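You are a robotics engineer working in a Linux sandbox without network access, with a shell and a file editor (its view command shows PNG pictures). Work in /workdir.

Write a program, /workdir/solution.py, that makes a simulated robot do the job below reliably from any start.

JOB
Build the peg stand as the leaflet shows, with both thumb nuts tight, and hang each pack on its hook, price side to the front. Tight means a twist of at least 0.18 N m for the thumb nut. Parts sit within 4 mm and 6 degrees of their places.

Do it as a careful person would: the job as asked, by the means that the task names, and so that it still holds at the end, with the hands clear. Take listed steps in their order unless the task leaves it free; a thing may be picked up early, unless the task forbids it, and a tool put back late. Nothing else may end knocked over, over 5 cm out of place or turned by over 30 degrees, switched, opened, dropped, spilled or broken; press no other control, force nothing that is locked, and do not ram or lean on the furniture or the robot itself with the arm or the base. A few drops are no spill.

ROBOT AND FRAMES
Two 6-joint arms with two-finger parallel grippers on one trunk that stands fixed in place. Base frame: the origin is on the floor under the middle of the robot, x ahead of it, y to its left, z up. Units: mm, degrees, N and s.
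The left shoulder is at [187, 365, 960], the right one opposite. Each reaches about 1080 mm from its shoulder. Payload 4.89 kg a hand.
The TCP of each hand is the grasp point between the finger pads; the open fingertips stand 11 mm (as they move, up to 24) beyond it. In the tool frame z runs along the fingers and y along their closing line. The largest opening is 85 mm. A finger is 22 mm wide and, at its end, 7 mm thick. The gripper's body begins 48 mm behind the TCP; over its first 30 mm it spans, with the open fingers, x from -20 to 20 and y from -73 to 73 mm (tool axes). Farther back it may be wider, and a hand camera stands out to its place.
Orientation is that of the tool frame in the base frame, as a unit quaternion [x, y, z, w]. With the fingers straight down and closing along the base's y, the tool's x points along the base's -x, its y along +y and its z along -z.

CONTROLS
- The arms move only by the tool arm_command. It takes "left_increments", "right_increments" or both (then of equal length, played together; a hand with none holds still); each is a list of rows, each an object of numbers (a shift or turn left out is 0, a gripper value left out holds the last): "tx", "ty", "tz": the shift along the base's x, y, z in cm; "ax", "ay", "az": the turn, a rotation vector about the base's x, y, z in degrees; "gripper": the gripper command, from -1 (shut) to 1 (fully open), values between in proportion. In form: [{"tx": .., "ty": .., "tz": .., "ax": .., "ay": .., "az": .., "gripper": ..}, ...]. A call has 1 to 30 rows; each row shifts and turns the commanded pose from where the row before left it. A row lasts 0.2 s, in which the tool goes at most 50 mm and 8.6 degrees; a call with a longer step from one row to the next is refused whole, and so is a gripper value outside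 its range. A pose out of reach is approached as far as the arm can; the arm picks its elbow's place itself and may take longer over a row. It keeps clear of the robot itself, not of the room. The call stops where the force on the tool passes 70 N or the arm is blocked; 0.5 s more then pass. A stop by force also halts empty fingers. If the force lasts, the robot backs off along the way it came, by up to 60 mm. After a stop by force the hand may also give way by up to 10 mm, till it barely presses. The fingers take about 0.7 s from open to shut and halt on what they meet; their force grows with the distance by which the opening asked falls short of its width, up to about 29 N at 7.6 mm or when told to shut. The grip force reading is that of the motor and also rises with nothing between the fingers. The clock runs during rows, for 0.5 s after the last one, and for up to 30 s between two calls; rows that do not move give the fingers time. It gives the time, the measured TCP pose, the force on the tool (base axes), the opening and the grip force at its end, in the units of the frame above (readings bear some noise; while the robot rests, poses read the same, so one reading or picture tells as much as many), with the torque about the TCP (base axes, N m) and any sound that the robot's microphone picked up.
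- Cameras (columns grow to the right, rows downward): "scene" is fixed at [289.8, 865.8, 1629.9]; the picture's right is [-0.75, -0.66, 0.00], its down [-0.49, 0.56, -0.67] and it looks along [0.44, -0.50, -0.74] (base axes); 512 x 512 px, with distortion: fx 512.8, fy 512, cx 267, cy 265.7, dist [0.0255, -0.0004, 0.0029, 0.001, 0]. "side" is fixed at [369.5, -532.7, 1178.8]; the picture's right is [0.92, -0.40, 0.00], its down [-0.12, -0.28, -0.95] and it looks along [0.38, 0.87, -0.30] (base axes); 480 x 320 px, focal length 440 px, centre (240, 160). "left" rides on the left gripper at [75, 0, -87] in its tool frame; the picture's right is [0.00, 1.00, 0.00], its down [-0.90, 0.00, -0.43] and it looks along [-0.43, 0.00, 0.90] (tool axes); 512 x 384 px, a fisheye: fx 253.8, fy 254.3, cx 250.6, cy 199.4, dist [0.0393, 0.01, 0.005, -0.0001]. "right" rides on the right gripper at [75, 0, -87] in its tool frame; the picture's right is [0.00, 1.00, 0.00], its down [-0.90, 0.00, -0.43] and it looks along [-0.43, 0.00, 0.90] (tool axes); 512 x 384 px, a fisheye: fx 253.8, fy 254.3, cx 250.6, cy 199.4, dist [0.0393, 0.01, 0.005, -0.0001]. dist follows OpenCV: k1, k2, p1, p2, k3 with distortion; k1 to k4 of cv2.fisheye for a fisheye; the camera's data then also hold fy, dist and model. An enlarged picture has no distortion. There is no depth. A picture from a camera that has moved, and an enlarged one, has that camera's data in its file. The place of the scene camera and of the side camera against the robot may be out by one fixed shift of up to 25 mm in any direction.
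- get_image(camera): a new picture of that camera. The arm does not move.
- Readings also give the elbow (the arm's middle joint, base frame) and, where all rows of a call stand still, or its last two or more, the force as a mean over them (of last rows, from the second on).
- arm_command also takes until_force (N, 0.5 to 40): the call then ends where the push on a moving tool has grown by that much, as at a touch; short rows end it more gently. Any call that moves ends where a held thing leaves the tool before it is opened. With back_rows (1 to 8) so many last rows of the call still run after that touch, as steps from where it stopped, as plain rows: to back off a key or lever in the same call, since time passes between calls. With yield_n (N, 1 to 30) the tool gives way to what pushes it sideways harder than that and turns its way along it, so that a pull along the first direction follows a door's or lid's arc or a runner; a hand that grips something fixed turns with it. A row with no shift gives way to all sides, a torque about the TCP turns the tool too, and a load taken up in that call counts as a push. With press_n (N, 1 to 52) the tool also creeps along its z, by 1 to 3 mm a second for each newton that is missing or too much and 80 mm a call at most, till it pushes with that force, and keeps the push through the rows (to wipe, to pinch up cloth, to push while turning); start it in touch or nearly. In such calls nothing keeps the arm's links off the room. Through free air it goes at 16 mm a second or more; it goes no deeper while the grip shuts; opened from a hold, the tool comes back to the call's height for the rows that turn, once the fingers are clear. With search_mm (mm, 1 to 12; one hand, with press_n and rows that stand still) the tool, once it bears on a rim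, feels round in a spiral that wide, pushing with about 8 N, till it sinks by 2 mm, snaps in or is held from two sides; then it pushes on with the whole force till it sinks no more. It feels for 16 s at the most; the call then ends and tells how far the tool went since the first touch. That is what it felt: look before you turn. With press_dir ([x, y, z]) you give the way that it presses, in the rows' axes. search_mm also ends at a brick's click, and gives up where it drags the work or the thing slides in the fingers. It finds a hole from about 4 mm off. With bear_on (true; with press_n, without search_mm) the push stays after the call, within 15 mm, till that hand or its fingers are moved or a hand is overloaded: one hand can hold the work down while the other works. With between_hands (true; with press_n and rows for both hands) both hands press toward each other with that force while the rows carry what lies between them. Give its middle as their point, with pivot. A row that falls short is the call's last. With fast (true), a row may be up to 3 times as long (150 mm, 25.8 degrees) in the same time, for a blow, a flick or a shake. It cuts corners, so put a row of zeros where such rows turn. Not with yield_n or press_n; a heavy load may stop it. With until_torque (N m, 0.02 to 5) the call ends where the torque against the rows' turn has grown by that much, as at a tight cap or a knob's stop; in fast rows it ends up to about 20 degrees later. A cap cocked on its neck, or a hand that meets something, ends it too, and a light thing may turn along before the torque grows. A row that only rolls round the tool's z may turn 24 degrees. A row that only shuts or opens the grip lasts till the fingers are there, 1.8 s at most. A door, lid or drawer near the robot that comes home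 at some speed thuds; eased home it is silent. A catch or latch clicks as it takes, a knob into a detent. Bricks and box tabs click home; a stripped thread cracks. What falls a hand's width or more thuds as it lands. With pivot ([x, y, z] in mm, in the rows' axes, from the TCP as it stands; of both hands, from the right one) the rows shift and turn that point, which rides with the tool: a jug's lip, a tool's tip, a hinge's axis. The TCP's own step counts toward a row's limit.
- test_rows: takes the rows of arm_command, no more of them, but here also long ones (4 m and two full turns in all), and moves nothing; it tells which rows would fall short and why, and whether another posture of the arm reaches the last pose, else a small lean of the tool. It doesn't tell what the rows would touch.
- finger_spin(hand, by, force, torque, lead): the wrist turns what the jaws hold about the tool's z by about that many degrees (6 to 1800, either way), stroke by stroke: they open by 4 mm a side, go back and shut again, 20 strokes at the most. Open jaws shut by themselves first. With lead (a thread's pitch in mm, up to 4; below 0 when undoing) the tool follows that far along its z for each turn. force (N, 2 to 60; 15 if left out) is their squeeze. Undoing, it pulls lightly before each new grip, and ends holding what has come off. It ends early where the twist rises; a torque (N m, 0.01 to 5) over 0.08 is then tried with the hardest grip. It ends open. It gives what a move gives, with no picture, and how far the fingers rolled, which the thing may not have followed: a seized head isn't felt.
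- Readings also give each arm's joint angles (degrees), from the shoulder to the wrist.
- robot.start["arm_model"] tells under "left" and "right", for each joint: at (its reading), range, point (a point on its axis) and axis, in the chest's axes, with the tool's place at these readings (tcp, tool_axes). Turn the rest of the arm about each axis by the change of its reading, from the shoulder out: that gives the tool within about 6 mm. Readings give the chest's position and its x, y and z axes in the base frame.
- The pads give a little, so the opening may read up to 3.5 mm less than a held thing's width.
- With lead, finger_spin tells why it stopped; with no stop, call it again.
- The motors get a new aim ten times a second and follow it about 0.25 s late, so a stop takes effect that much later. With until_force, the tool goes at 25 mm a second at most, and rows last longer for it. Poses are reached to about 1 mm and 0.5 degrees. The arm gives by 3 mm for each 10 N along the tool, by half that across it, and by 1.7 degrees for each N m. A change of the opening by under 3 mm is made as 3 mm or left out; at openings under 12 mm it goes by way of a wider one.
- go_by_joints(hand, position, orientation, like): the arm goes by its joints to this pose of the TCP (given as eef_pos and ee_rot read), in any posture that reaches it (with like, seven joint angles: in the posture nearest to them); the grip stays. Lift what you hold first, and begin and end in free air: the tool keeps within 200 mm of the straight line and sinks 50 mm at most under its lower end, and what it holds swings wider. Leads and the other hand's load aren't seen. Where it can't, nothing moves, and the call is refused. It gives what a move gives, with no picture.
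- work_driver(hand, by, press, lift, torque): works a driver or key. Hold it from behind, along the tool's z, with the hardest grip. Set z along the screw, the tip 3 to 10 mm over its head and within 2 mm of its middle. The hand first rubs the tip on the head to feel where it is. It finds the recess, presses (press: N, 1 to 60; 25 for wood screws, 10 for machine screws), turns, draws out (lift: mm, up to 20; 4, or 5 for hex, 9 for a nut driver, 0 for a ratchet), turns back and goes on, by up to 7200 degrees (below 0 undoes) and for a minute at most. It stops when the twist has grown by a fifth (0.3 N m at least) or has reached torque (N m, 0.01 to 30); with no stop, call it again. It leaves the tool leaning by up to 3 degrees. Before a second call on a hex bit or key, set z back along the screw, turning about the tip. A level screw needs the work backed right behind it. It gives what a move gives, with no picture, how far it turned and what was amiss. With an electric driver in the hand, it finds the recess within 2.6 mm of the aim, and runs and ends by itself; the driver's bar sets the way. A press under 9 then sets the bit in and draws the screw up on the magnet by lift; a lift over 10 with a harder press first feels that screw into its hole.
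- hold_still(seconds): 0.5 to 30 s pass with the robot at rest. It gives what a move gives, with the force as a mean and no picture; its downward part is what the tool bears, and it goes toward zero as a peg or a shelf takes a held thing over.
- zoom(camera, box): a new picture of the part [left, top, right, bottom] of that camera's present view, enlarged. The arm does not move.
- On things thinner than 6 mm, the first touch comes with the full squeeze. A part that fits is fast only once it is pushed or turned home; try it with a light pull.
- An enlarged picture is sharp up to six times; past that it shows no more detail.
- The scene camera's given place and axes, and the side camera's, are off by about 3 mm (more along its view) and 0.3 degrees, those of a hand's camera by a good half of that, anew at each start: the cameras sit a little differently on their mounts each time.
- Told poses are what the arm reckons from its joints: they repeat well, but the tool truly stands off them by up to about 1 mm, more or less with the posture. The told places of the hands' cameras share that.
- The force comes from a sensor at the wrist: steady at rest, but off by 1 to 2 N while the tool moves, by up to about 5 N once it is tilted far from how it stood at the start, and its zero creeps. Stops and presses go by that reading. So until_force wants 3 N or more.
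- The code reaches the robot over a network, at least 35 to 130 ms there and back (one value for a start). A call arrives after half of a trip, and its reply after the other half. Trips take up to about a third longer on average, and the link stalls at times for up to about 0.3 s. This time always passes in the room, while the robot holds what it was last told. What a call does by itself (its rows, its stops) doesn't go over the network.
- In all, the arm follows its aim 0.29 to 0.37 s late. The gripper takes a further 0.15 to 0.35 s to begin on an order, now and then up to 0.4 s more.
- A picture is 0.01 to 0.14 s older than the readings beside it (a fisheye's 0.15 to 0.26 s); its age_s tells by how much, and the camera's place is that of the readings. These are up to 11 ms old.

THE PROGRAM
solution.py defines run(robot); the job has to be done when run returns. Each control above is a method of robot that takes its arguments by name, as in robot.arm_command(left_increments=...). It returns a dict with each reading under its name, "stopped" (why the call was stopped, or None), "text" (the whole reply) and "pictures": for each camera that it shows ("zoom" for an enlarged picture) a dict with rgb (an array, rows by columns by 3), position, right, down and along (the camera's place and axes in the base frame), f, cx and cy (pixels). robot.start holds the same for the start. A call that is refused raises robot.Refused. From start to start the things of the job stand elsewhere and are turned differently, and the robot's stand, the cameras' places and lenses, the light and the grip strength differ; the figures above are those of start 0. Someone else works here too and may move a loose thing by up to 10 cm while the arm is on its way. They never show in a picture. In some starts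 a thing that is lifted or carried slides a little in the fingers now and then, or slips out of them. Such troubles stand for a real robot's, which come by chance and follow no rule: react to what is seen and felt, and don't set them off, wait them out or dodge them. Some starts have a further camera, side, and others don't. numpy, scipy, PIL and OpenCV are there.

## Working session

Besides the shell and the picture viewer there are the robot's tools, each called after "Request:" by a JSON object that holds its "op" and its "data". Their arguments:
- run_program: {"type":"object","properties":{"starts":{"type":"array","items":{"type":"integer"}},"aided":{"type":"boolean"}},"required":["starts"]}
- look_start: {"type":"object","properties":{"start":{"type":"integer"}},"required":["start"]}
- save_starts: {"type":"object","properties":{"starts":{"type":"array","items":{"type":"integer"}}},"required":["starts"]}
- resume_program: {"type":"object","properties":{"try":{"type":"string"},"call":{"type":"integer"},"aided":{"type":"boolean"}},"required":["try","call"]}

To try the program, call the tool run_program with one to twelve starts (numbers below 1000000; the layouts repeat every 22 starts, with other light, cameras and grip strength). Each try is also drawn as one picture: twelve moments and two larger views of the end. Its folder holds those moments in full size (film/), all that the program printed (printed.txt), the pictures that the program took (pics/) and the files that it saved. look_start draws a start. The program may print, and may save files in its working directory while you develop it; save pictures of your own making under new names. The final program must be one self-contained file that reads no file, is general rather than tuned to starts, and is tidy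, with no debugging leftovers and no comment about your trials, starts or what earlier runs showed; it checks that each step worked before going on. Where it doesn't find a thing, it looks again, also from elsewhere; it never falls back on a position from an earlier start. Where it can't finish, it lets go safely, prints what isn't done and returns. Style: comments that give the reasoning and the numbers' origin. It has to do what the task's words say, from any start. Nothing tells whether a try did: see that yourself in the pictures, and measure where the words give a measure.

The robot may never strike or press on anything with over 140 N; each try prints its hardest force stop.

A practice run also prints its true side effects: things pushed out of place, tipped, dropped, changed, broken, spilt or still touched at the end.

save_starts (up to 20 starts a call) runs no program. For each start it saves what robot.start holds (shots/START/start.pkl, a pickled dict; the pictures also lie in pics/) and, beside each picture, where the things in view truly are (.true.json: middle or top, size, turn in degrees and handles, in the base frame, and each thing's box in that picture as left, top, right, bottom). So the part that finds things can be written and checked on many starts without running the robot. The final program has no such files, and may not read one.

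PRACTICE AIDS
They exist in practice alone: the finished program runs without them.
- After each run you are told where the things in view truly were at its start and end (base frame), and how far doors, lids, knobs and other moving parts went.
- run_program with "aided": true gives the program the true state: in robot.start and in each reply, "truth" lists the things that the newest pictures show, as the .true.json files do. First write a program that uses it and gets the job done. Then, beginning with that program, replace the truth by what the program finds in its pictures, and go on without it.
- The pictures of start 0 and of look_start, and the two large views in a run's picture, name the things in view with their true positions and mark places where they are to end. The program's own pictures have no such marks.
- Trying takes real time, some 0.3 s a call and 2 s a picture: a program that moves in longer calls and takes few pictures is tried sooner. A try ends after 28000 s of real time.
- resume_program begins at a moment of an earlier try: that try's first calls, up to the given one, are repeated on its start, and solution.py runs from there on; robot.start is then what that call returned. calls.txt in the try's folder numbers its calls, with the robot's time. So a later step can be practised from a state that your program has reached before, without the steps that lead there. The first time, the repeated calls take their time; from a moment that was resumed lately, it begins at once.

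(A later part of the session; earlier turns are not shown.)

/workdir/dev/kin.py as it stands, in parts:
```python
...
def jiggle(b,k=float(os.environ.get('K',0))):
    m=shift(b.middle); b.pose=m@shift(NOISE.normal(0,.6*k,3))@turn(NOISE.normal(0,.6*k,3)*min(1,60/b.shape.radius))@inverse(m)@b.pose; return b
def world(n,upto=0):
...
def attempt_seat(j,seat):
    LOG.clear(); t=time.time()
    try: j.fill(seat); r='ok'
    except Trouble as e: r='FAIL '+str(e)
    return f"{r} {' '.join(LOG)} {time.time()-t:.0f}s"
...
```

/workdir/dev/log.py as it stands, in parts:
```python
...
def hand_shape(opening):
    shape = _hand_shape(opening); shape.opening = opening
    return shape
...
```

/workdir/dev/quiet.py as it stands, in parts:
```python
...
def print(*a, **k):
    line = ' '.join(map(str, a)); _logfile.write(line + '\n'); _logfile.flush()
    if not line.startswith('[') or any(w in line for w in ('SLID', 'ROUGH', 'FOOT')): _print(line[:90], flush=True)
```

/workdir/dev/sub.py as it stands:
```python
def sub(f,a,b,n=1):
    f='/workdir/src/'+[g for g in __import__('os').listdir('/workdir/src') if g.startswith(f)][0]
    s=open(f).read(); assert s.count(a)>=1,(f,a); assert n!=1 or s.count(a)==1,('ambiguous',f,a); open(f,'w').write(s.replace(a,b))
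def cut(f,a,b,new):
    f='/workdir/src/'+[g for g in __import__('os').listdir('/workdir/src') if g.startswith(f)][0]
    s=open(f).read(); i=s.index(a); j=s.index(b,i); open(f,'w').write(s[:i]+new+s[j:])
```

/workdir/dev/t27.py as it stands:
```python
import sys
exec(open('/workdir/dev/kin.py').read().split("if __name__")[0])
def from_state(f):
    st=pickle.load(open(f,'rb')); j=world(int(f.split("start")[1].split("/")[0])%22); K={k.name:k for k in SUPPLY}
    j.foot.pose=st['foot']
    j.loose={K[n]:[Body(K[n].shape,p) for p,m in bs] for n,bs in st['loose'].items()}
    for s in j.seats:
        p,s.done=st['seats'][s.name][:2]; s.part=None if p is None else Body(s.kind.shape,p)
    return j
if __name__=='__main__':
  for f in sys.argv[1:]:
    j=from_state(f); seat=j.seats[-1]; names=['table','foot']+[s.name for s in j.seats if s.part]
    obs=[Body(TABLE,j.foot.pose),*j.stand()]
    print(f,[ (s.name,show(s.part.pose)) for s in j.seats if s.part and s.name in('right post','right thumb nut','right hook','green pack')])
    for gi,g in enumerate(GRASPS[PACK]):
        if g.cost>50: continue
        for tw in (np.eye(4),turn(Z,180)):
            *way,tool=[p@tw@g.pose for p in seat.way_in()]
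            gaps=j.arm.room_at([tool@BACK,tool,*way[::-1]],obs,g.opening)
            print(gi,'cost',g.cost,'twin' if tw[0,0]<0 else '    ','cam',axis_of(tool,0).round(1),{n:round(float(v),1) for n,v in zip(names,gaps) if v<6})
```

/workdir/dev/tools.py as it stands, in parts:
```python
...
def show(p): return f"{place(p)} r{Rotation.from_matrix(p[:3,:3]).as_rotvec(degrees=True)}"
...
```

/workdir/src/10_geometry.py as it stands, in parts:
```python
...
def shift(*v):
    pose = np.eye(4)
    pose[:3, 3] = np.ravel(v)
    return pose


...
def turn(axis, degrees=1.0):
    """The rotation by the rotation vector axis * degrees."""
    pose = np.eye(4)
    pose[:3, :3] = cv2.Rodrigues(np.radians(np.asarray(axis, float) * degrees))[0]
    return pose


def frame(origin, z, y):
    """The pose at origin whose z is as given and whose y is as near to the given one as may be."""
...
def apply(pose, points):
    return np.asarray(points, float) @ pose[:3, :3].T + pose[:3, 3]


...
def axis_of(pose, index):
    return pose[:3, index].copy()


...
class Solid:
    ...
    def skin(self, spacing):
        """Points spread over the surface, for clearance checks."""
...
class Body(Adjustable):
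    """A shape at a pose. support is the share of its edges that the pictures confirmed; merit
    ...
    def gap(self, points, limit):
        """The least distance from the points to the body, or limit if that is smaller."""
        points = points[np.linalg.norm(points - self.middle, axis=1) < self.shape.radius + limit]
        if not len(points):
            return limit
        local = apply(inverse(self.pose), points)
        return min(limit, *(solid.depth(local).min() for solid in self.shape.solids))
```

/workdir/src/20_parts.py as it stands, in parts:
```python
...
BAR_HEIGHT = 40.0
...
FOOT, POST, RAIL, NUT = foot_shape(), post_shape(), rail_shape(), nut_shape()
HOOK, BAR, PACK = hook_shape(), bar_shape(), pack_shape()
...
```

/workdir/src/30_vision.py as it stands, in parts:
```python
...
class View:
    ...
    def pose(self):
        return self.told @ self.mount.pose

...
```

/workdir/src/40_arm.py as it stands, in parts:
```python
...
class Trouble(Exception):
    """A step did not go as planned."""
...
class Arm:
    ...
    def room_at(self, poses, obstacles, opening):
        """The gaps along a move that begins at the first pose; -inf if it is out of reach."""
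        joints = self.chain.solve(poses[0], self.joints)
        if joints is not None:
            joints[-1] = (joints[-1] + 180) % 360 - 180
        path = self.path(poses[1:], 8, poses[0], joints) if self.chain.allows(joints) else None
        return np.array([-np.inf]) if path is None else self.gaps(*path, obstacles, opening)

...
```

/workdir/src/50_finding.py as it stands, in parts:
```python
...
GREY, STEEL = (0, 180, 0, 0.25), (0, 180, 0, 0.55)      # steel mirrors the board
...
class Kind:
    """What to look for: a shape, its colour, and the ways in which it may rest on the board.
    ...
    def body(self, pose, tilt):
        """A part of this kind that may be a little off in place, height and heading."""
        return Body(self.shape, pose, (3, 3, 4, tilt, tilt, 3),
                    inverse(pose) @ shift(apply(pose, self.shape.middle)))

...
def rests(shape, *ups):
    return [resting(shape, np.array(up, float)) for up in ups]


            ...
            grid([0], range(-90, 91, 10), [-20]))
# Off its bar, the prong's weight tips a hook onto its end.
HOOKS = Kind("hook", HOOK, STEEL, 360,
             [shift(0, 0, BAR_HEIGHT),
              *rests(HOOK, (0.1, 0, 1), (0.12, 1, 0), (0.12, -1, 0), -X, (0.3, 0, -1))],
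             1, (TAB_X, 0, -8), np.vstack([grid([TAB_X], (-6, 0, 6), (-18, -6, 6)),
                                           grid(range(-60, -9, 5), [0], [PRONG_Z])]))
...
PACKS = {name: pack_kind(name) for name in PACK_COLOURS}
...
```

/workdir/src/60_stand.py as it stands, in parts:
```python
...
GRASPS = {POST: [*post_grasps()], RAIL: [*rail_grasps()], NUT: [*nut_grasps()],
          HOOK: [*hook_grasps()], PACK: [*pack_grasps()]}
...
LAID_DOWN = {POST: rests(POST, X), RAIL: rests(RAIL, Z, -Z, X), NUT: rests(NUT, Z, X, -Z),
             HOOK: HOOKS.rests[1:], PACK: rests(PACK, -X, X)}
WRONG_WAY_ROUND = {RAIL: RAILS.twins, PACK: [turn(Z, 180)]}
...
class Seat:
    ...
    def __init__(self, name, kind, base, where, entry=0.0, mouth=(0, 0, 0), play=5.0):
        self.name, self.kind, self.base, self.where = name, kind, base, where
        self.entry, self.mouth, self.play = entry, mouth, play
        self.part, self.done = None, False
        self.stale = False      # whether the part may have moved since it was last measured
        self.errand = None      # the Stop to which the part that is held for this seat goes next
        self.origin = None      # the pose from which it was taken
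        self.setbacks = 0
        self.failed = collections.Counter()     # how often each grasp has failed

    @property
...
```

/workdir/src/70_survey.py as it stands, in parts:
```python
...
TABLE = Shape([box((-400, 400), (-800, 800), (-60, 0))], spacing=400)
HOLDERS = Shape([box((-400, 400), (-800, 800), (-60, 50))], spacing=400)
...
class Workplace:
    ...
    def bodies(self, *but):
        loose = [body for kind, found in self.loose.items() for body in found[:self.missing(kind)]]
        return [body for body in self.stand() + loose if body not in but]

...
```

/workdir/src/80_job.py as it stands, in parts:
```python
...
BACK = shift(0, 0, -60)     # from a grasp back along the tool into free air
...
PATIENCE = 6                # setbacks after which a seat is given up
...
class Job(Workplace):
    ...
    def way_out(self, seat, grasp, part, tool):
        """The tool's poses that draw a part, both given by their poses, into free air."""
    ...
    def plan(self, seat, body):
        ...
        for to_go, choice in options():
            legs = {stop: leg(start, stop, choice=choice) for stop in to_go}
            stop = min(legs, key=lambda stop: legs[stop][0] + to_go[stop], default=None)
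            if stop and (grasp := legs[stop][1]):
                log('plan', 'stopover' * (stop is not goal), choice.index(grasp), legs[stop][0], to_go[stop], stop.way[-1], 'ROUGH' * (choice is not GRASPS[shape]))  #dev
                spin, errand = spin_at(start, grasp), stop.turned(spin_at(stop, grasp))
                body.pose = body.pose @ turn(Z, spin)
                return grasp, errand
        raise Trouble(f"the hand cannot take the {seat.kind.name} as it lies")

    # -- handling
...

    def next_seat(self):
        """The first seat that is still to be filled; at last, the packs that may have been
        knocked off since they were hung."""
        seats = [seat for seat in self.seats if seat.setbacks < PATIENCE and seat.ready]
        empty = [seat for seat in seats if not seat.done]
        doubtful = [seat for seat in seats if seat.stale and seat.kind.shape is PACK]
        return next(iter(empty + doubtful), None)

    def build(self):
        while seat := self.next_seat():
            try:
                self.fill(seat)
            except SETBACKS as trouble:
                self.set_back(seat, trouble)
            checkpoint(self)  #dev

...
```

```bash
cd /workdir; grep -n -v "settle" runs/034_start67/log.txt | cut -c1-250 | sed -n '1,200p' | awk -F: '$1>150 && $1<252' | tail -40; ls runs/034_start67/*.jpg | sed -n '30,75p' | xargs -n1 basename | tr '\n' ' '
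```

```text
151:[357 806s] stock hook STRAY [861.  744.5 783.5] m0.67 s0.69 t1/1 err[ 0.  -0.5  2.5]; [863.6 669.6 777.7] m0.64 s0.66 t1/1 err[ 2.6 -0.4 -3.3]; [926.7 669.8 781.2] m0.50 s0.51 t11/1 err[65.7 -0.2  0.2]; [916.5 744.2 801.1] m0.39 s0.40 t0/1 err[55
153:[361 843s] check rail True [ -0.1  -0.2   1.1  -0.4   0.3 179.9] [859.3 369.6 943.1] m0.64 s0.71 t0/0 err[-0.7 -0.4  1.1]
167:[365 852s] examined hook [928.5 670.3 776. ] m0.09 s0.14 t11/1 err[67.5  0.3 -5. ]
168:[383 886s] stock orange pack  [862.6  67.3 807.2] m0.81 s0.83 t4/7 err[ 1.6 -0.7  2.2];
169:[383 886s] stock green pack STRAY [898.9 -23.2 762.2] m0.89 s0.90 t93/92 err[-0.1 -1.2  2.2];
170:[383 886s] stock blue pack STRAY [897.6 161.5 765. ] m0.87 s0.88 t103/103 err[-0.4 -0.5  2. ]; [985.5 160.2 773.3] m0.29 s0.37 t109/103 err[87.5 -1.8 10.3]; [912.8 115.7 792.2] m0.26 s0.47 t119/103 err[ 14.8 -46.3  29.2];
171:[383 886s] stock hook STRAY [865.  670.2 775.6] m0.69 s0.70 t1/1 err[ 4.   0.2 -5.4]; [861.7 744.6 782.6] m0.56 s0.58 t1/1 err[ 0.7 -0.4  1.6]; [892.  641.7 760. ] m0.38 s0.39 t6/1 err[ 31.  -28.3 -21. ]; [714.7 628.  780.8] m0.34 s0.37 t90/1 err
185:[387 925s] examined hook [860.9 669.7 781.8] m0.46 s0.51 t1/1 err[-0.1 -0.3  0.8]
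186:[387 925s] plan  0 44.97 0 [859.4 444.6 950.5]r[ 0.  0. -0.] 
187:[389 944s] hover 0.61 [860.8 669.7 782. ] m0.00 s0.56 t0/1 err[-0.2 -0.3  1. ]
188:[392 950s] gripped 2.30 [889.9 669.6 818.4]r[127.1 127.4   0.7]
189:[396 961s] helper [ 609.8  149.8 1152.2]r[-48.4 117.4  25.3] [ 0.4 -1.3 -0.6]r[0.1 0.1 0.1] [0.67, 0.68, 0.8, 0.71, 0.56, 0.66]
190:[398 961s] in hand  [ 0.1 -0.2 -0.1] 0.73 [ 0.1 -0.2 -0.1] 0.73 [ 825.3  443.8 1004.2] m0.00 s0.73 t0/1 err[-0.7 -0.2  1.2]
191:[401 964s] in hand  [-0.   0.1 -0.2] 0.71 [-0.   0.2 -0.3] 0.71 [825.5 443.9 983.7] m0.00 s0.71 t0/1 err[-0.5 -0.1  0.7]
192:[403 972s] peck [0. 0.] 1.60 [0.3 0.7 1.5]
194:[410 988s] check left hook True [ 0.  -0.4  1.2 -0.  -0.5  0.1] [825.7 444.1 943.6] m0.64 s0.73 t1/2 err[-0.3  0.1  0.6]
195:[410 988s] checkpoint
209:[414 995s] examined hook [860.9 745.  782. ] m0.53 s0.54 t1/1 err[-0.1  0.   1. ]
210:[414 995s] plan  1 44.98 0 [859.4 369.6 950.5]r[ 0.  0. -0.] 
211:[416 1019s] hover 0.42 [861. 745. 782.] m0.00 s0.49 t1/1 err[-0. -0.  1.]
212:[419 1025s] gripped 2.30 [890.1 744.6 818.3]r[-126.8  127.     0.3]
213:[423 1036s] helper [ 609.4  149.6 1152.1]r[-48.7 117.3  25.2] [ 0.7 -1.7 -1. ]r[0.  0.1 0. ] [0.65, 0.66, 0.8, 0.65, 0.6, 0.68, 0.66]
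214:[425 1036s] in hand  [-0.7  0.3 -0.2] 0.54 [-0.7  0.3 -3.5] 0.53 [ 825.4  370.  1003.1] m0.00 s0.54 t0/1 err[ 0.4 -0.   0.1]
215:[428 1039s] in hand  [-0.2 -0.1 -0.5] 0.58 [ 0.7 -0.3 -2.1] 0.56 [825.6 369.7 984.3] m0.00 s0.58 t1/1 err[-0.4  0.7  0.3]
216:[430 1046s] peck [0. 0.] 1.68 [0.6 0.5 1.3]
218:[437 1060s] check middle hook True [ 0.2 -1.2  1.2 -0.1 -0.4 -0. ] [825.9 368.4 943.6] m0.64 s0.73 t0/2 err[-0.1 -0.6  0.6]
219:[437 1060s] checkpoint
233:[441 1070s] examined hook [919.  710.8 768.1] m0.37 s0.52 t49/33 err[190.  263.8 -12.9]
247:[445 1094s] examined hook [926.2 712.4 770.8] m0.36 s0.37 t58/33 err[197.2 265.4 -10.2]
248:[445 1094s] plan  1 37.60 0 [859.4 294.6 950.5]r[ 0.  0. -0.] 
249:[447 1113s] hover 0.16 [927.1 711.5 769.3] m0.00 s0.29 t58/33 err[198.1 264.5 -11.7]
250:right hook: the hook is no longer where it was
251:[448 1115s] recover [876.9 765.5 839.5]r[ 20.  132.8 -61. ] 16.80 False [([826, 369, 943], -90.0, 2), ([826, 444, 943], -90.0, 2), ([729, 447, 781], -97.0, 33)]
o0204_check.jpg o0241_check.jpg o0245_check.jpg o0249_check.jpg o0253_check.jpg o0257_inspect.jpg o0259_hover.jpg o0266_helper.jpg o0268_hand.jpg o0271_hand.jpg o0280_check.jpg o0317_check.jpg o0321_check.jpg o0325_check.jpg o0329_inspect.jpg o0331_hover.jpg o0357_survey.jpg o0361_check.jpg o0365_inspect.jpg o0383_survey.jpg o0387_inspect.jpg o0389_hover.jpg o0396_helper.jpg o0398_hand.jpg o0401_hand.jpg o0410_check.jpg o0414_inspect.jpg o0416_hover.jpg o0423_helper.jpg o0425_hand.jpg o0428_hand.jpg o0437_check.jpg o0441_inspect.jpg o0445_inspect.jpg o0447_hover.jpg o0466_survey.jpg o0470_check.jpg o0474_inspect.jpg o0492_survey.jpg o0496_inspect.jpg o0500_inspect.jpg o0519_survey.jpg o0523_check.jpg o0527_inspect.jpg o0545_survey.jpg o0549_inspect.jpg 
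```

View /workdir/runs/034_start67/film.png

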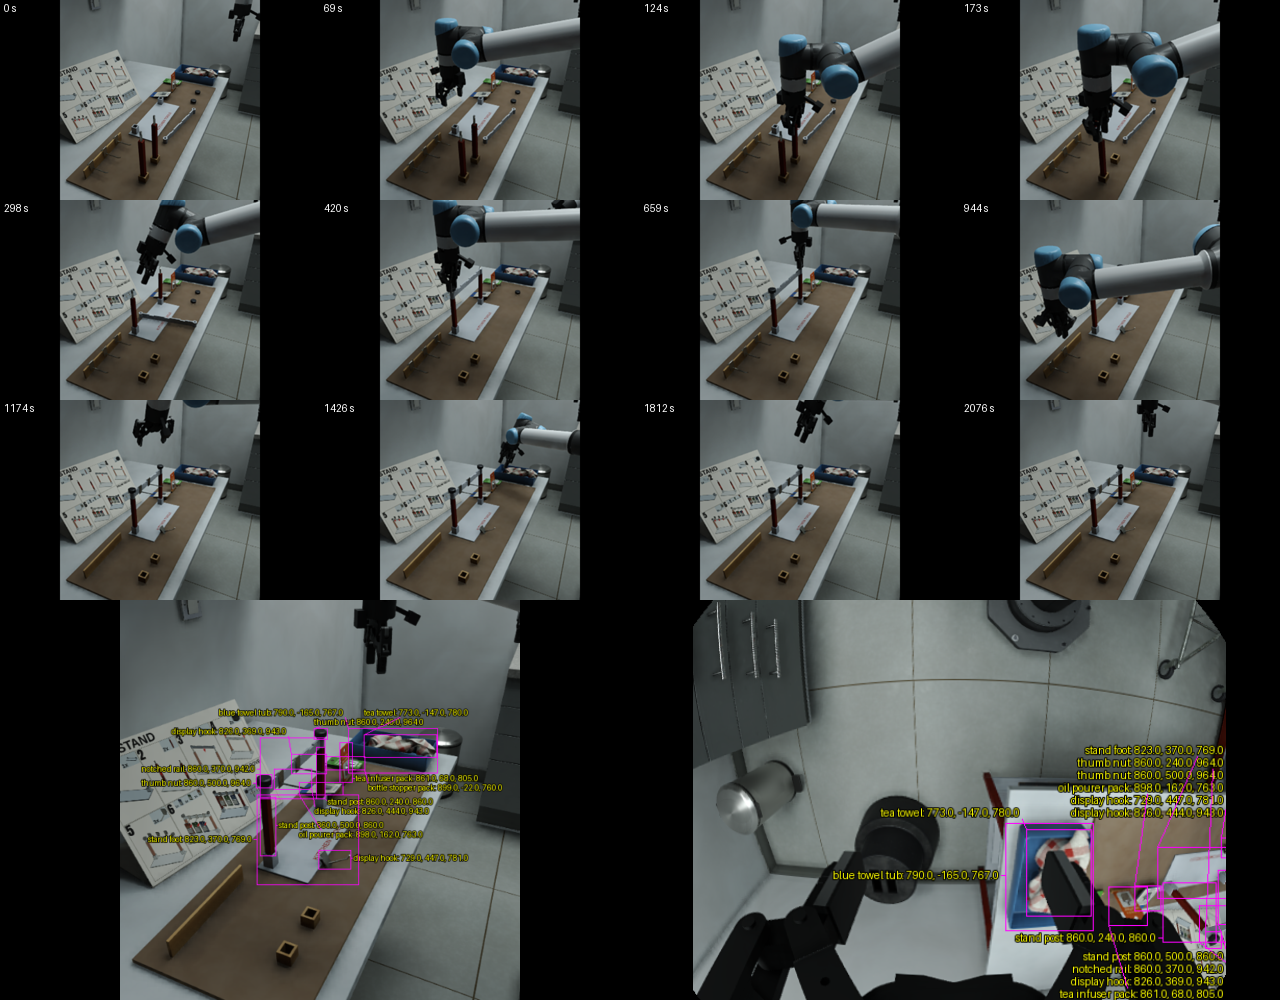

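```bash
cd /workdir; cat dev/tools.py; cat dev/t28.py; ls runs/034_start67/pics | sed -n '1,30p' | tr '\n' ' '; python3 - <<'E'
import cv2,numpy as np
R='runs/034_start67/'
import glob
fs=sorted(glob.glob(R+'o*_survey.jpg')); print(fs)
ims=[cv2.imread(f) for f in (fs[0],R+'o0466_survey.jpg',R+'o0519_survey.jpg')]
print([i.shape for i in ims])
cv2.imwrite('/tmp/a.jpg',np.vstack([np.hstack([i[:,:512],i[:,1536:2048],i[:,512:1024]]) for i in ims]))
E
```

```text
import json,glob,sys,os
_src=''.join(open(f).read() for f in sorted(glob.glob('/workdir/src/*.py')))
exec(compile(_src,'src','exec'),globals())
np.set_printoptions(precision=2,suppress=True,linewidth=170)
def loadpic(f):
    f=f.replace('.png','').replace('.json','')
    c=json.load(open(f+'.json')); c['rgb']=cv2.imread(f+'.png')[...,::-1].copy(); return c
MOUNT_T=frame((75,0,-87),(-0.4312,0,0.9023),np.array([-0.9023,0,-0.4312]))
def loadview(f,mount=None,opening=None):
    v=View(loadpic(f),mount or Mount()); v.name=f
    v.tool=v.told@inverse(MOUNT_T)
    if opening is not None: v.blockers=[Body(hand_shape(opening),v.tool)]
    return v
def overlay(v,bodies,k=1.5,gamma=0.65,others=()):
    im=cv2.resize((255*(v.rgb/255.)**gamma).astype(np.uint8),None,fx=k,fy=k,interpolation=cv2.INTER_CUBIC)
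    for b in bodies:
        loc,n=v.edges(b,[o for o in (*bodies,*others) if o is not b],6)
        for p in v.project(apply(b.pose,loc)):
            cv2.circle(im,tuple(np.round(((p+.5)*k-.5)*16).astype(int)),12,(0,255,0),-1,cv2.LINE_AA,4)
    return im
def sheet(ims,out,cols=3):
    h=max(i.shape[0] for i in ims);w=max(i.shape[1] for i in ims); rows=-(-len(ims)//cols)
    M=np.zeros((h*rows,w*cols,3),np.uint8)
    for k,i in enumerate(ims): M[k//cols*h:k//cols*h+i.shape[0],k%cols*w:k%cols*w+i.shape[1]]=i
    cv2.imwrite(out,M[...,::-1])
def show(p): return f"{place(p)} r{Rotation.from_matrix(p[:3,:3]).as_rotvec(degrees=True)}"
def calib010(s):
    fs=sorted(glob.glob(f'/workdir/runs/010_start{s}/pics/*_zoom.png'))
    m=Mount(); V=[loadview(f,m,85) for f in fs[3:16]]
    foot=Body(FOOT,shift(860,370,749),(2,2,2,.2,.2,1)); fit(V,[foot],[m],reach=14)
    return m,foot,fs
def wire(v,body,im,k=1,col=(255,255,0)):
    for so in body.shape.solids:
        c=np.array(list(itertools.product((-1,1),repeat=3)))
        for i in range(8):
            for j in range(i):
                if np.abs(c[i]-c[j]).sum()==2:
                    pts=apply(body.pose@so.pose,np.linspace(c[i],c[j],8)*so.half)
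                    if (apply(inverse(v.pose),pts)[:,2]<5).any(): continue
                    p=((v.project(pts)+.5)*k-.5)
                    cv2.polylines(im,[np.round(p*16).astype(np.int32)],False,col,1,cv2.LINE_AA,4)
    return im
def survey011(s):
    fs=sorted(glob.glob(f'/workdir/runs/011_start{s}/pics/*_zoom.png')); m=Mount()
    V=[loadview(f,m,85) for f in fs]
    T=json.load(open(f'/workdir/runs/011_start{s}/truth.json'))
    return m,V,T
def setgrey(m,V):
    sh,px=V[0].pixels_of(apply(shift(860,370,749),grid(range(-50,10,5),range(-100,101,10),[6])))
    g=np.median(V[0].rgb[px],axis=0); m.grey=g/g.mean()
def log(*a): pass
def snap(*a): pass
def err(*a): return ''
import pickle
SH=dict(post=POST,rail=RAIL,nut=NUT,hook=HOOK,pack=PACK,foot=FOOT)
def unpack(t):
    b=Body(SH[t[0]] if t[0] in SH else hand_shape(t[0]),t[1],t[3],t[4]); b.guess=t[2]; return b
@functools.lru_cache(None)
def picindex(d): return [(f,json.load(open(f))) for f in sorted(glob.glob(d+'/pics/*.json'))]
def replay(f):
    """views, bodies, others, truth of a snap() pickle"""
    S=pickle.load(open(f.replace('.jpg','.pkl'),'rb')); V=[]; d=os.path.dirname(f)
    for told,focal,mp,grey,bl in S['views']:
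        c=[g for g,j in picindex(d) if 'position' in j and np.abs(np.array(j['position'])-told[:3,3]).max()<.02 and abs(j['f']-focal[0])<.5 and np.abs(np.array(j['along'])-told[:3,2]).max()<2e-3]
        m=Mount(); m.pose=mp; m.grey=grey; v=View(loadpic(c[-1]),m,[unpack(b) for b in bl]); v.name=c[-1]; V.append(v)
    return V,[unpack(b) for b in S['bodies']],[unpack(b) for b in S['others']],S['truth']
def terr(b,T):
    nm=[k for k in SH if SH[k] is b.shape][0]; c=[np.array(t['centre']) for t in T or [] if nm in t['name'].split()]
    return b.middle-min(c,key=lambda c:np.linalg.norm(c-b.middle)) if c else None
def tilt(b): return angle_between(b.pose[:3,2],Z)
def near(b,T):
    nm=[k for k in SH if SH[k] is b.shape][0]; c=[t for t in T or [] if nm in t['name'].split() and 'centre' in t]
    return min(c,key=lambda t:np.linalg.norm(np.array(t['centre'])-b.middle)) if c else None
def kind_of(t):
    n=t['name']
    for w,k in (('post',POSTS),('rail',RAILS),('nut',NUTS),('hook',HOOKS),('infuser',PACKS['orange']),('stopper',PACKS['green']),('pourer',PACKS['blue'])):
        if w in n.split(): return k
def verdict(b,T):
    t=near(b,T); e=np.linalg.norm(b.middle-t['centre']); return f"m{getattr(b,'merit',0):.2f} e{e:.1f} t{tilt(b):.0f}/{t['tilt']}"
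def votes(v,b,O,k=1.0):
    im=cv2.resize((255*(v.rgb/255.)**.65).astype(np.uint8),None,fx=k,fy=k,interpolation=cv2.INTER_CUBIC)
    loc,n=v.edges(b,O,6); px=v.project(apply(b.pose,loc)); miss,clear=nearest_edges(v,px,n,1.5)
    unsure=.5+.3/v.pixel_size(b.middle); w=clear*(np.abs(miss)<.5+1.3*unsure)
    for p,c in zip(px,w): cv2.circle(im,tuple(np.round(((p+.5)*k-.5)*16).astype(int)),18,(int(255*(1-min(c,1))),int(255*min(c,1)),0),-1,cv2.LINE_AA,4)
    print(len(w),w.mean().round(2),end=' | ')
    return im
exec(open('dev/tools.py').read())
V,B,O,T=replay(sys.argv[1]); st=pickle.load(open(sys.argv[2],'rb')); kind=PACKS['green']
pose,mid,half=st['board']; board=Body(Shape([Solid(shift(mid),half)],spacing=400),st['foot'])
views=[v.blind_to(B) for v in V]
L=sorted((l for v in views for l in leads(v,kind,kind.rests,board,B)),key=lambda l:-l[0]); print(len(L))
for s,p in L[:12]: print(round(s,2),apply(p,kind.shape.middle),p[2,:3])
tried=shortlist(views,kind.shape,[p for _,p in L[:700]],B,17)
for p in tried:
    b=settle(views,kind,p,B,True); print(apply(p,kind.shape.middle),'->',b.middle,b.pose[2,:3],round(b.support,2),round(kind.likeness(views,b,B),2),round(b.merit,2))
000_left.json 000_left.png 000_right.json 000_right.png 000_scene.json 000_scene.png 000_side.json 000_side.png 005_left.json 005_left.png 009_zoom.json 009_zoom.png 012_zoom.json 012_zoom.png 016_zoom.json 016_zoom.png 019_zoom.json 019_zoom.png 023_zoom.json 023_zoom.png 026_zoom.json 026_zoom.png 029_zoom.json 029_zoom.png 031_zoom.json 031_zoom.png 034_zoom.json 034_zoom.png 036_zoom.json 036_zoom.png ['runs/034_start67/o0022_survey.jpg', 'runs/034_start67/o0142_survey.jpg', 'runs/034_start67/o0357_survey.jpg', 'runs/034_start67/o0383_survey.jpg', 'runs/034_start67/o0466_survey.jpg', 'runs/034_start67/o0492_survey.jpg',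 'runs/034_start67/o0519_survey.jpg', 'runs/034_start67/o0545_survey.jpg', 'runs/034_start67/o0568_survey.jpg', 'runs/034_start67/o0594_survey.jpg', 'runs/034_start67/o0633_survey.jpg', 'runs/034_start67/o0662_survey.jpg', 'runs/034_start67/o0688_survey.jpg', 'runs/034_start67/o0719_survey.jpg']
[(512, 3072, 3), (512, 3072, 3), (512, 3072, 3)]
```

View /tmp/a.jpg

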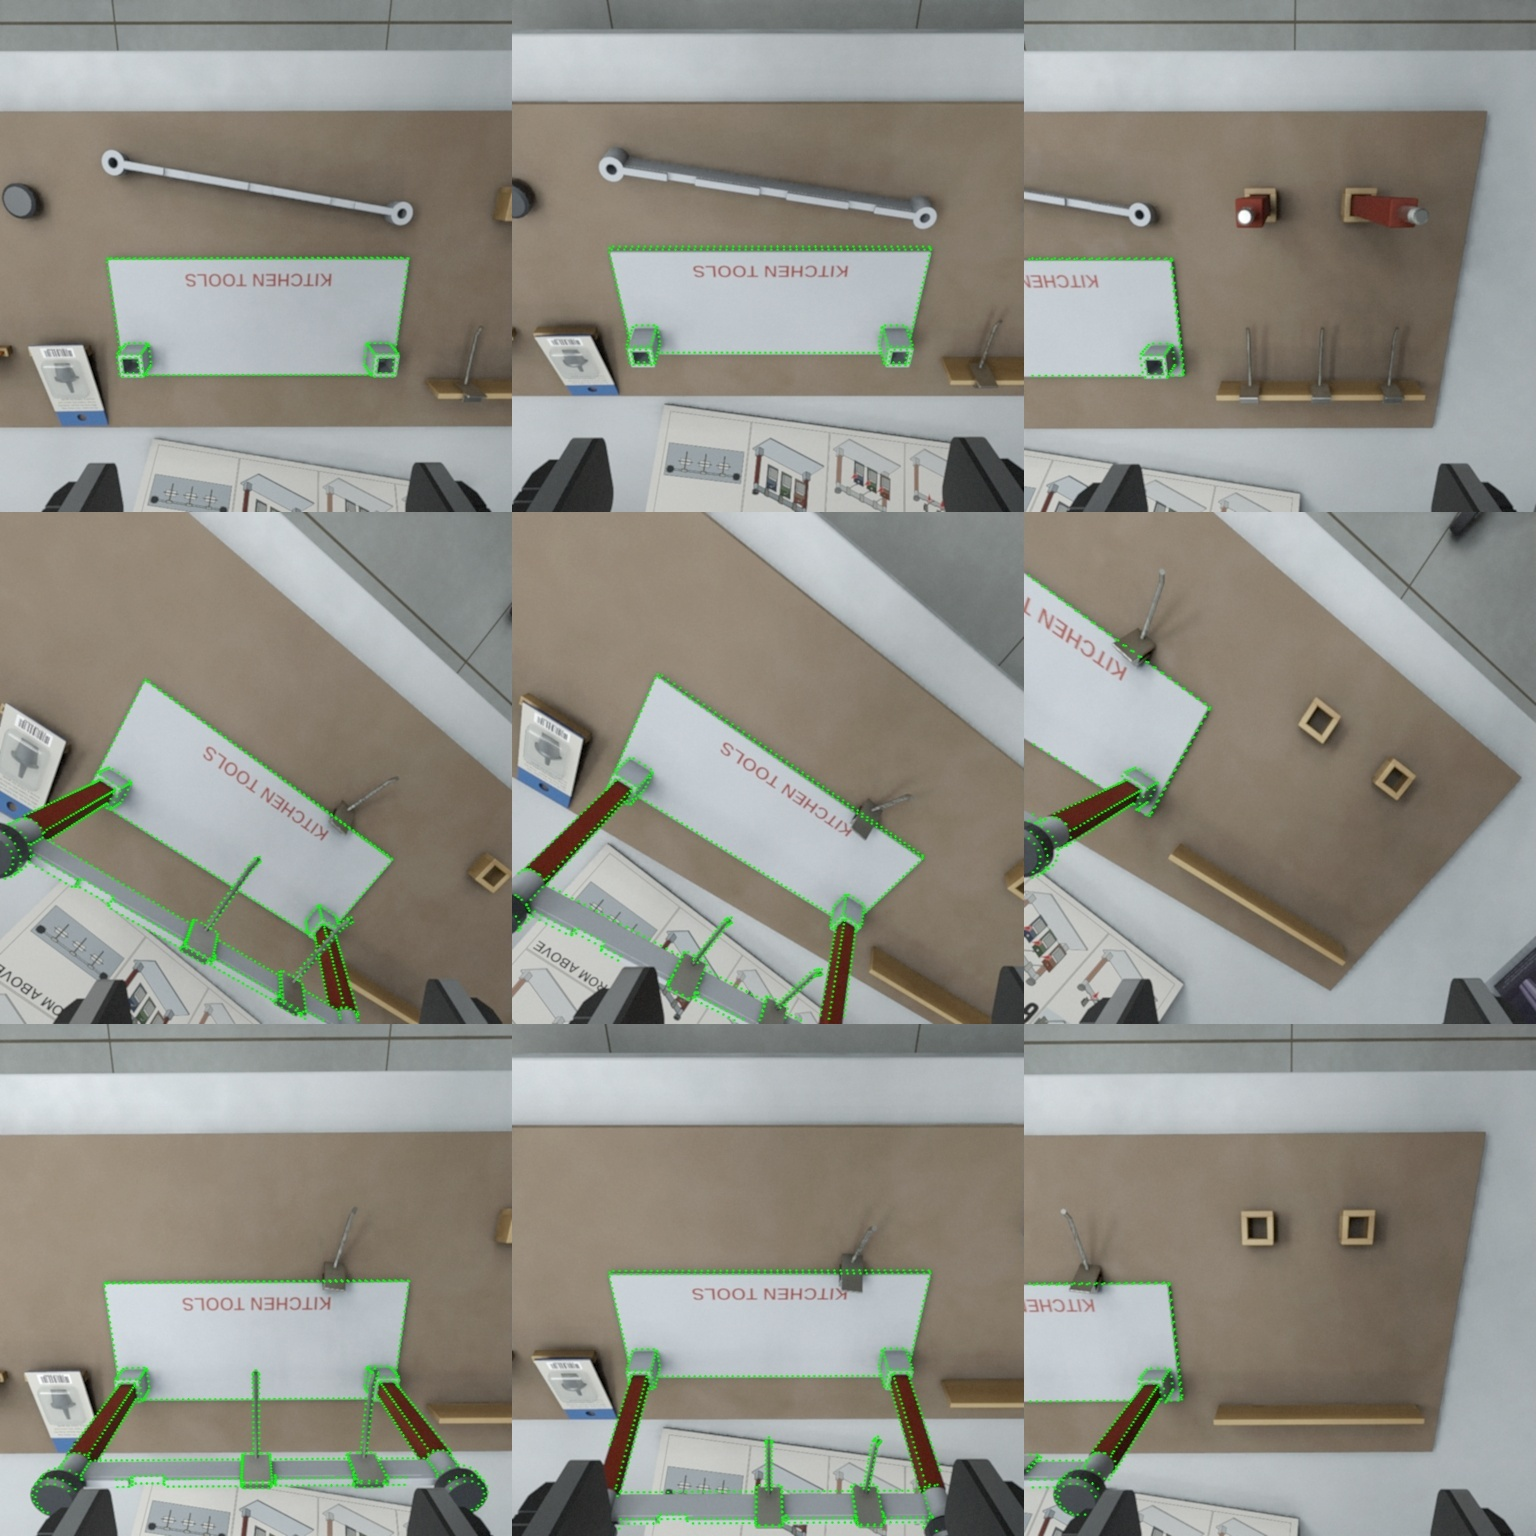

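```bash
cd /workdir; cat > dev/t29.py <<'E'
import sys
exec(open('/workdir/dev/t27.py').read().split("if __name__=='__main__':\n  for f")[0])
for f in sys.argv[1:]:
    j=from_state(f); seat=j.seats[8]; body=j.loose[seat.kind][0]
    others=j.bodies(body); names=['table']+[next((s.name for s in j.seats if s.part is o),None) or next((k.name for k,v in j.loose.items() if o in v),'foot') for o in others]
    obs=[Body(TABLE,j.foot.pose),*others]; holders=Body(HOLDERS,j.foot.pose)
    print(f,show(body.pose),[(k.name,[b.middle for b in v[:1]]) for k,v in j.loose.items() if k.shape is PACK])
    for gi,g in enumerate(GRASPS[PACK]):
        tool=body.pose@g.pose
        if tool[2,2]>-0.3: continue
        hand=hand_shape(g.opening).skin
        hg={n:round(float(o.gap(apply(tool,hand),2)),1) for n,o in zip(names,obs) if o.gap(apply(tool,hand),2)<=0.5}
        out=j.way_out(seat,g,body.pose,tool)
        reach=[j.arm.room_at([p],obs,g.opening).min()>-np.inf for p in (tool@BACK,tool,*out)]
        gaps=j.arm.room_at([tool@BACK,tool,*out],obs,g.opening)
        print(gi,'cost',g.cost,'z',axis_of(tool,2).round(1),'cam',axis_of(tool,0).round(1),hg,'hold',round(holders.gap(apply(tool@BACK,hand),2),1),''.join('R' if r else '-' for r in reach),{n:round(float(v),1) for n,v in zip(names,gaps) if v<3})
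E
OMP_NUM_THREADS=1 python3 dev/t29.py runs/034_start72/state0448.pkl | cut -c1-220
python3 - <<'E'
exec(open('/workdir/dev/tools.py').read())
from scipy.spatial import ConvexHull
def com(shape):
    v=np.array([np.prod(2*s.half)*(np.pi/4 if s.round else 1) for s in shape.solids]); return (v[:,None]*shape.centres).sum(0)/v.sum()
for nm,sh in (('hook',HOOK),('pack',PACK),('nut',NUT)):
    c=com(sh); P=np.vstack([s.skin(1.0) for s in sh.solids]); H=ConvexHull(P); faces={}
    for eq,simp in zip(H.equations,H.simplices): faces.setdefault(tuple(eq[:3].round(2)+0),[]).append((eq,P[simp]))
    print(nm,'com',c)
    for n,l in faces.items():
        eq=l[0][0]; pts=np.vstack([p for _,p in l]); B=frame((0,0,0),eq[:3],X if abs(eq[0])<.5 else Y)[:3,:2]
        try: h=ConvexHull(pts@B)
        except Exception: continue
        m=-(h.equations[:,:2]@(c@B)+h.equations[:,2]).max()
        if m>-4 and h.volume>60: print('  up',-np.array(n),'margin',round(m,1),'h',round(-(eq[:3]@c+eq[3]),1),'area',int(h.volume))
E
```

```text
runs/034_start72/state0448.pkl [979.4   71.05 761.09] r[ 1.37 89.42 -0.73] [('orange pack', [array([935.42,  72.08, 760.65])]), ('green pack', [array([851.39, -18.39, 807.08])]), ('blue pack', [array([862.76, 156.18, 809
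72 cost 140 z [ 0.7 -0.  -0.8] cam [-0.8  0.  -0.7] {'green pack': -0.7, 'blue pack': -2.3} hold 2 RRRR {'green pack': -0.8, 'blue pack': -2.4}
73 cost 140 z [ 0.7 -0.  -0.8] cam [ 0.8 -0.   0.7] {'green pack': -0.7, 'blue pack': -2.3} hold 2 RRRR {'green pack': -0.8, 'blue pack': -2.4}
74 cost 120 z [ 0.5 -0.  -0.9] cam [-0.9  0.  -0.5] {'blue pack': -0.5} hold 2 RRRR {'green pack': -0.9, 'blue pack': -1.0}
75 cost 120 z [ 0.5 -0.  -0.9] cam [ 0.9 -0.   0.5] {'blue pack': -0.5} hold 2 RRRR {'green pack': -0.9, 'blue pack': -1.0}
76 cost 100 z [ 0.4 -0.  -0.9] cam [-0.9  0.  -0.4] {'blue pack': -0.7} hold 2 RRRR {'blue pack': -0.9}
77 cost 100 z [ 0.4 -0.  -0.9] cam [ 0.9 -0.   0.4] {'blue pack': -0.7} hold 2 RRRR {'blue pack': -0.9}
78 cost 80 z [ 0.2  0.  -1. ] cam [-1.   0.  -0.2] {} hold 2 RRRR {'right thumb nut': -0.7}
79 cost 80 z [ 0.2  0.  -1. ] cam [ 1.  -0.   0.2] {} hold 2 RRRR {'right thumb nut': -0.6}
80 cost 60 z [ 0.  0. -1.] cam [-1.  0. -0.] {} hold 2 ---- {'table': -inf}
81 cost 60 z [ 0.  0. -1.] cam [ 1. -0.  0.] {} hold 2 ---- {'table': -inf}
82 cost 80 z [-0.2  0.  -1. ] cam [-1.   0.   0.2] {} hold 2 ---- {'table': -inf}
83 cost 80 z [-0.2  0.  -1. ] cam [ 1.  -0.  -0.2] {} hold 2 ---- {'table': -inf}
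84 cost 100 z [-0.3  0.  -0.9] cam [-0.9  0.   0.3] {} hold 2 ---- {'table': -inf}
85 cost 100 z [-0.3  0.  -0.9] cam [ 0.9 -0.  -0.3] {} hold 2 ---- {'table': -inf}
86 cost 120 z [-0.5  0.  -0.9] cam [-0.9  0.   0.5] {} hold 2 ---- {'table': -inf}
87 cost 120 z [-0.5  0.  -0.9] cam [ 0.9 -0.  -0.5] {} hold 2 ---- {'table': -inf}
88 cost 140 z [-0.6  0.  -0.8] cam [-0.8  0.   0.6] {} hold 2 ---- {'table': -inf}
89 cost 140 z [-0.6  0.  -0.8] cam [ 0.8 -0.  -0.6] {} hold 2 ---- {'table': -inf}
90 cost 170 z [-0.  -0.6 -0.8] cam [ 0.   0.8 -0.6] {'blue pack': -1.7} hold 2 RRRR {'right post': -20.5, 'rail': -23.1, 'right thumb nut': -31.7, 'middle hook': -28.0, 'right hook': -8.9, 'blue pack': -2.8}
91 cost 170 z [-0.  -0.6 -0.8] cam [-0.  -0.8  0.6] {'blue pack': -1.7} hold 2 RRRR {'right post': -20.4, 'rail': -23.0, 'right thumb nut': -31.6, 'middle hook': -27.9, 'right hook': -8.8, 'blue pack': -2.8}
92 cost 150 z [-0.  -0.5 -0.9] cam [ 0.   0.9 -0.5] {'blue pack': -0.8} hold 2 RRRR {'right post': -5.1, 'rail': -11.6, 'right thumb nut': -17.3, 'middle hook': -13.3, 'right hook': -4.2, 'blue pack': -0.8}
93 cost 150 z [-0.  -0.5 -0.9] cam [-0.  -0.9  0.5] {'blue pack': -0.8} hold 2 RRRR {'right post': -5.0, 'rail': -11.5, 'right thumb nut': -17.2, 'middle hook': -13.3, 'right hook': -4.1, 'blue pack': -0.8}
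94 cost 130 z [ 0.  -0.3 -0.9] cam [ 0.   0.9 -0.3] {} hold 2 RRRR {'rail': 1.8, 'right hook': -5.5, 'blue pack': 2.6}
95 cost 130 z [ 0.  -0.3 -0.9] cam [-0.  -0.9  0.3] {} hold 2 RRRR {'rail': 1.8, 'right hook': -5.4, 'blue pack': 2.6}
96 cost 110 z [ 0.  -0.2 -1. ] cam [ 0.   1.  -0.2] {} hold 2 RRRR {'right thumb nut': -5.0}
97 cost 110 z [ 0.  -0.2 -1. ] cam [-0.  -1.   0.2] {} hold 2 RRRR {'right thumb nut': -5.0}
98 cost 90 z [ 0.  0. -1.] cam [0. 1. 0.] {} hold 2 ---- {'table': -inf}
99 cost 90 z [ 0.  0. -1.] cam [-0. -1. -0.] {} hold 2 ---- {'table': -inf}
100 cost 110 z [ 0.   0.2 -1. ] cam [0.  1.  0.2] {} hold 2 ---- {'table': -inf}
101 cost 110 z [ 0.   0.2 -1. ] cam [-0.  -1.  -0.2] {} hold 2 ---- {'table': -inf}
102 cost 130 z [ 0.   0.3 -0.9] cam [0.  0.9 0.3] {} hold 2 ---- {'table': -inf}
103 cost 130 z [ 0.   0.3 -0.9] cam [-0.  -0.9 -0.3] {} hold 2 ---- {'table': -inf}
104 cost 150 z [ 0.   0.5 -0.9] cam [0.  0.9 0.5] {} hold 2 ---- {'table': -inf}
105 cost 150 z [ 0.   0.5 -0.9] cam [-0.  -0.9 -0.5] {} hold 2 ---- {'table': -inf}
106 cost 170 z [ 0.   0.6 -0.8] cam [0.  0.8 0.6] {} hold 2 ---- {'table': -inf}
107 cost 170 z [ 0.   0.6 -0.8] cam [-0.  -0.8 -0.6] {} hold 2 ---- {'table': -inf}
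hook com [-10.13   0.    -9.45]
  up [ 0.1  -0.    0.99] margin 6.4 h 16.3 area 565
  up [ 0.12 -0.99 -0.  ] margin 5.8 h 9.4 area 1246
  up [ 0.31 -0.   -0.95] margin 8.4 h 17.8 area 692
  up [ 0.12  0.99 -0.  ] margin 5.8 h 9.4 area 1246
  up [-0.57 -0.    0.82] margin 4.2 h 17.6 area 219
  up [-1. -0. -0.] margin 10.0 h 15.6 area 440
  up [-0.7  -0.   -0.72] margin 3.3 h 19.1 area 250
pack com [  0.     0.   -54.69]
  up [ 0.62  0.78 -0.  ] margin -3.9 h 22.5 area 1011
  up [ 1. -0. -0.] margin 19.7 h 11.0 area 1840
  up [-1. -0. -0.] margin 19.7 h 11.0 area 1840
  up [ 0.62 -0.78 -0.  ] margin -3.9 h 22.5 area 1011
  up [-0. -0.  1.] margin 1.0 h 45.3 area 111
  up [-0.62  0.78 -0.  ] margin -3.9 h 22.5 area 1011
  up [-0.  1. -0.] margin 1.0 h 28.0 area 224
  up [-0. -0. -1.] margin 1.0 h 66.7 area 112
  up [-0. -1. -0.] margin 1.0 h 28.0 area 223
  up [-0.62 -0.78 -0.  ] margin -3.9 h 22.5 area 1011
nut com [0.   0.   9.49]
  up [-0. -0. -1.] margin 15.1 h 6.5 area 720
  up [-0. -0.  1.] margin 8.0 h 9.5 area 200
```

```bash
cd /workdir; python3 - <<'E'
exec(open('dev/sub.py').read())
sub('50','''# Off its bar, the prong's weight tips a hook onto its end.
HOOKS = Kind("hook", HOOK, STEEL, 360,
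             [shift(0, 0, BAR_HEIGHT),
              *rests(HOOK, (0.1, 0, 1), (0.12, 1, 0), (0.12, -1, 0), -X, (0.3, 0, -1))],
''','''# Off its bar, a hook rests on one of the seven faces of its hull that lie under its centre of
# mass. The last two, with the prong raised aslant, are narrow.
HOOKS = Kind("hook", HOOK, STEEL, 360,
             [shift(0, 0, BAR_HEIGHT),
              *rests(HOOK, (0.1, 0, 1), (0.12, 1, 0), (0.12, -1, 0), -X, (0.3, 0, -1),
                     (-0.7, 0, 1), (-1, 0, -1))],
''')
sub('60','HOOK: HOOKS.rests[1:], ','HOOK: HOOKS.rests[1:-2], ')
sub('60','''        self.setbacks = 0
''','''        self.setbacks = 0
        self.waits = 0          # how often the hand has found no way to its part
''')
sub('80','''        raise Trouble(f"the hand cannot take the {seat.kind.name} as it lies")
''','''        seat.waits += 1
        raise Trouble(f"the hand cannot take the {seat.kind.name} as it lies")
''')
cut('80','    def next_seat(self):','    def build(self):','''    def next_seat(self):
        """The first seat that is still to be filled; at last, the packs that may have been
        knocked off since they were hung. The order of the packs is free, so one that the hand
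        cannot get at waits till the others are out of the way."""
        seats = [seat for seat in self.seats if seat.setbacks < PATIENCE and seat.ready]
        empty = sorted((seat for seat in seats if not seat.done),
                       key=lambda seat: seat.waits * (seat.kind.shape is PACK and not seat.errand))
        doubtful = [seat for seat in seats if seat.stale and seat.kind.shape is PACK]
        return next(iter(empty + doubtful), None)

''')
E
cat > dev/t30.py <<'E'
# lying-pack layouts, kinematically: t30.py count seed
import sys
exec(open('/workdir/dev/kin.py').read().split("if __name__")[0])
rng=np.random.default_rng(int(sys.argv[2]))
for i in range(int(sys.argv[1])):
    j=world(rng.integers(12),8); desc=[]
    lying=rng.random(3)<0.35; lying[rng.integers(3)]=True
    for (c,y),l in zip((('blue',155),('orange',68),('green',-19)),lying):
        if l:
            back=rng.random()<0.75; up=rng.random()<0.6
            x=rng.uniform(890,945) if back else rng.uniform(770,815)
            lean=0 if (x>915 or x<795) else rng.choice([2,14])
            pose=shift(x,y+rng.normal(0,5),760+lean*0.3)@turn(Z,rng.normal(0,5))@turn(Y,(90+lean)*(1 if back else -1))@turn(Z,0 if up==back else 180)@shift(0,0,44)
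            desc.append(f"{c[0]}{'UP' if pose[2,0]<0 else 'DN'}{x:.0f}/{lean}")
        else:
            pose=shift(855,y,749)@turn(Y,rng.choice([-7,0,7]))@shift(0,0,100); desc.append(c[0]+'-')
        j.loose[PACKS[c]]=[jiggle(Body(PACK,pose))]
    out=[]
    for _ in range(9):
        seat=j.next_seat()
        if not seat: break
        r=attempt_seat(j,seat); out.append(seat.name[0]+':'+r.replace('the hand cannot take the','NOPLAN').replace(' pack as it lies',''))
        if not r.startswith('ok'):
            seat.setbacks+=2
            if seat.errand: out.append('HOLDING'); break
            jiggle(j.loose[seat.kind][0],0.5)
    print(i,'OK  ' if all(s.done for s in j.seats) else 'FAIL',*desc,'|',' | '.join(out),flush=True)
E
(OMP_NUM_THREADS=1 K=1 timeout 560 python3 dev/t30.py 20 1 > /tmp/a1.txt 2>&1 &) ; OMP_NUM_THREADS=1 K=1 timeout 560 python3 dev/t30.py 20 2 > /tmp/a2.txt 2>&1; sleep 5; cut -c1-250 /tmp/a1.txt /tmp/a2.txt
```

```text
0 OK   b- oDN913/2 g- | o:ok stopg42/144 stopg25/112 h0 g0/45 h0 51s | g:ok g86/148 h1 2s | b:ok g55/55 h0 2s
1 OK   bUP912/2 oUP792/0 g- | o:ok g87/173 h0 3s | g:ok g0/45 h0 3s | b:ok stopg80/60 g82/103 h0 24s
2 OK   bUP924/0 oUP794/0 gDN923/0 | o:ok g82/145 h0 3s | g:ok stopg29/85 stopg25/103 h0 g0/45 h0 58s | b:ok stopg80/63 g82/103 h0 26s
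3 OK   bDN805/2 o- g- | o:ok g0/45 h0 3s | g:ok g0/45 h0 3s | b:ok stopg25/144 h0 g1/45 h0 25s
4 OK   bUP890/14 o- g- | o:ok g1/45 h0 3s | g:ok g86/148 h1 3s | b:ok stopg78/84 g82/103 h0 24s
5 OK   bUP939/0 o- gDN941/0 | o:ok g86/148 h0 2s | g:ok stopg31/110 stopg25/103 h0 g0/45 h0 61s | b:ok stopg80/61 g82/103 h0 25s
6 OK   bUP807/2 oUP912/2 gUP925/0 | o:ok stopg78/84 g82/103 h0 19s | g:ok stopg76/110 g82/103 h0 21s | b:ok g82/144 h0 2s
7 OK   b- oUP901/14 g- | o:ok stopg76/108 g82/103 h0 20s | g:ok g1/45 h0 2s | b:ok g55/55 h0 2s
8 OK   bUP913/14 oDN930/0 g- | o:ok stopg29/85 stopg25/103 h0 g0/45 h0 47s | g:ok g2/65 h0 3s | b:ok stopg78/84 g82/103 h0 20s
9 OK   bUP943/0 oUP811/2 gUP902/2 | o:ok g82/145 h0 4s | g:ok stopg78/85 g82/103 h0 19s | b:FAIL a pose is out of the arm's reach stopg80/60 17s | b:ok stopg78/85 g82/103 h0 22s
0 OK   bDN900/14 o- gUP914/14 | o:ok g0/45 h0 3s | g:ok stopg74/131 g82/103 h0 16s | b:ok stopg29/84 stopg25/103 h0 g0/45 h0 52s
1 OK   bUP939/0 o- g- | o:ok g1/45 h0 3s | g:ok g86/149 h1 4s | b:ok stopg80/61 g82/103 h0 22s
2 OK   b- oDN927/0 gUP923/0 | o:ok stopg29/85 stopg25/103 h0 g0/45 h0 57s | g:ok stopg76/110 g82/103 h0 29s | b:ok g55/55 h0 2s
3 OK   b- o- gUP902/2 | o:ok g86/148 h0 2s | g:ok stopg78/85 g82/103 h0 27s | b:ok g55/55 h0 2s
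4 OK   b- oUP804/14 g- | o:ok g82/144 h0 4s | g:ok g2/65 h0 3s | b:ok g55/55 h0 2s
5 OK   bUP790/0 oDN931/0 gDN902/2 | o:ok stopg29/85 stopg25/103 h0 g0/45 h0 51s | g:ok stopg29/85 stopg25/103 h0 g1/45 h0 56s | b:ok g82/144 h0 3s
6 OK   bUP936/0 o- g- | o:ok g0/45 h0 2s | g:ok g2/65 h0 3s | b:ok stopg80/61 g82/103 h0 23s
7 OK   bUP898/2 oDN906/14 gUP932/0 | o:ok stopg31/107 stopg25/103 h0 g0/45 h0 46s | g:ok stopg76/110 g82/103 h0 18s | b:ok stopg80/61 g82/103 h0 20s
8 OK   b- o- gDN924/0 | o:ok g1/45 h0 2s | g:ok stopg29/85 stopg25/103 h0 g0/45 h0 51s | b:ok g86/148 h1 2s
9 OK   b- oUP806/2 g- | o:ok g82/144 h0 3s | g:ok g3/65 h0 2s | b:ok g86/148 h1 2s
10 OK   b- o- gUP890/2 | o:ok g1/45 h0 2s | g:ok stopg78/85 g82/103 h0 18s | b:ok g55/55 h0 2s
```

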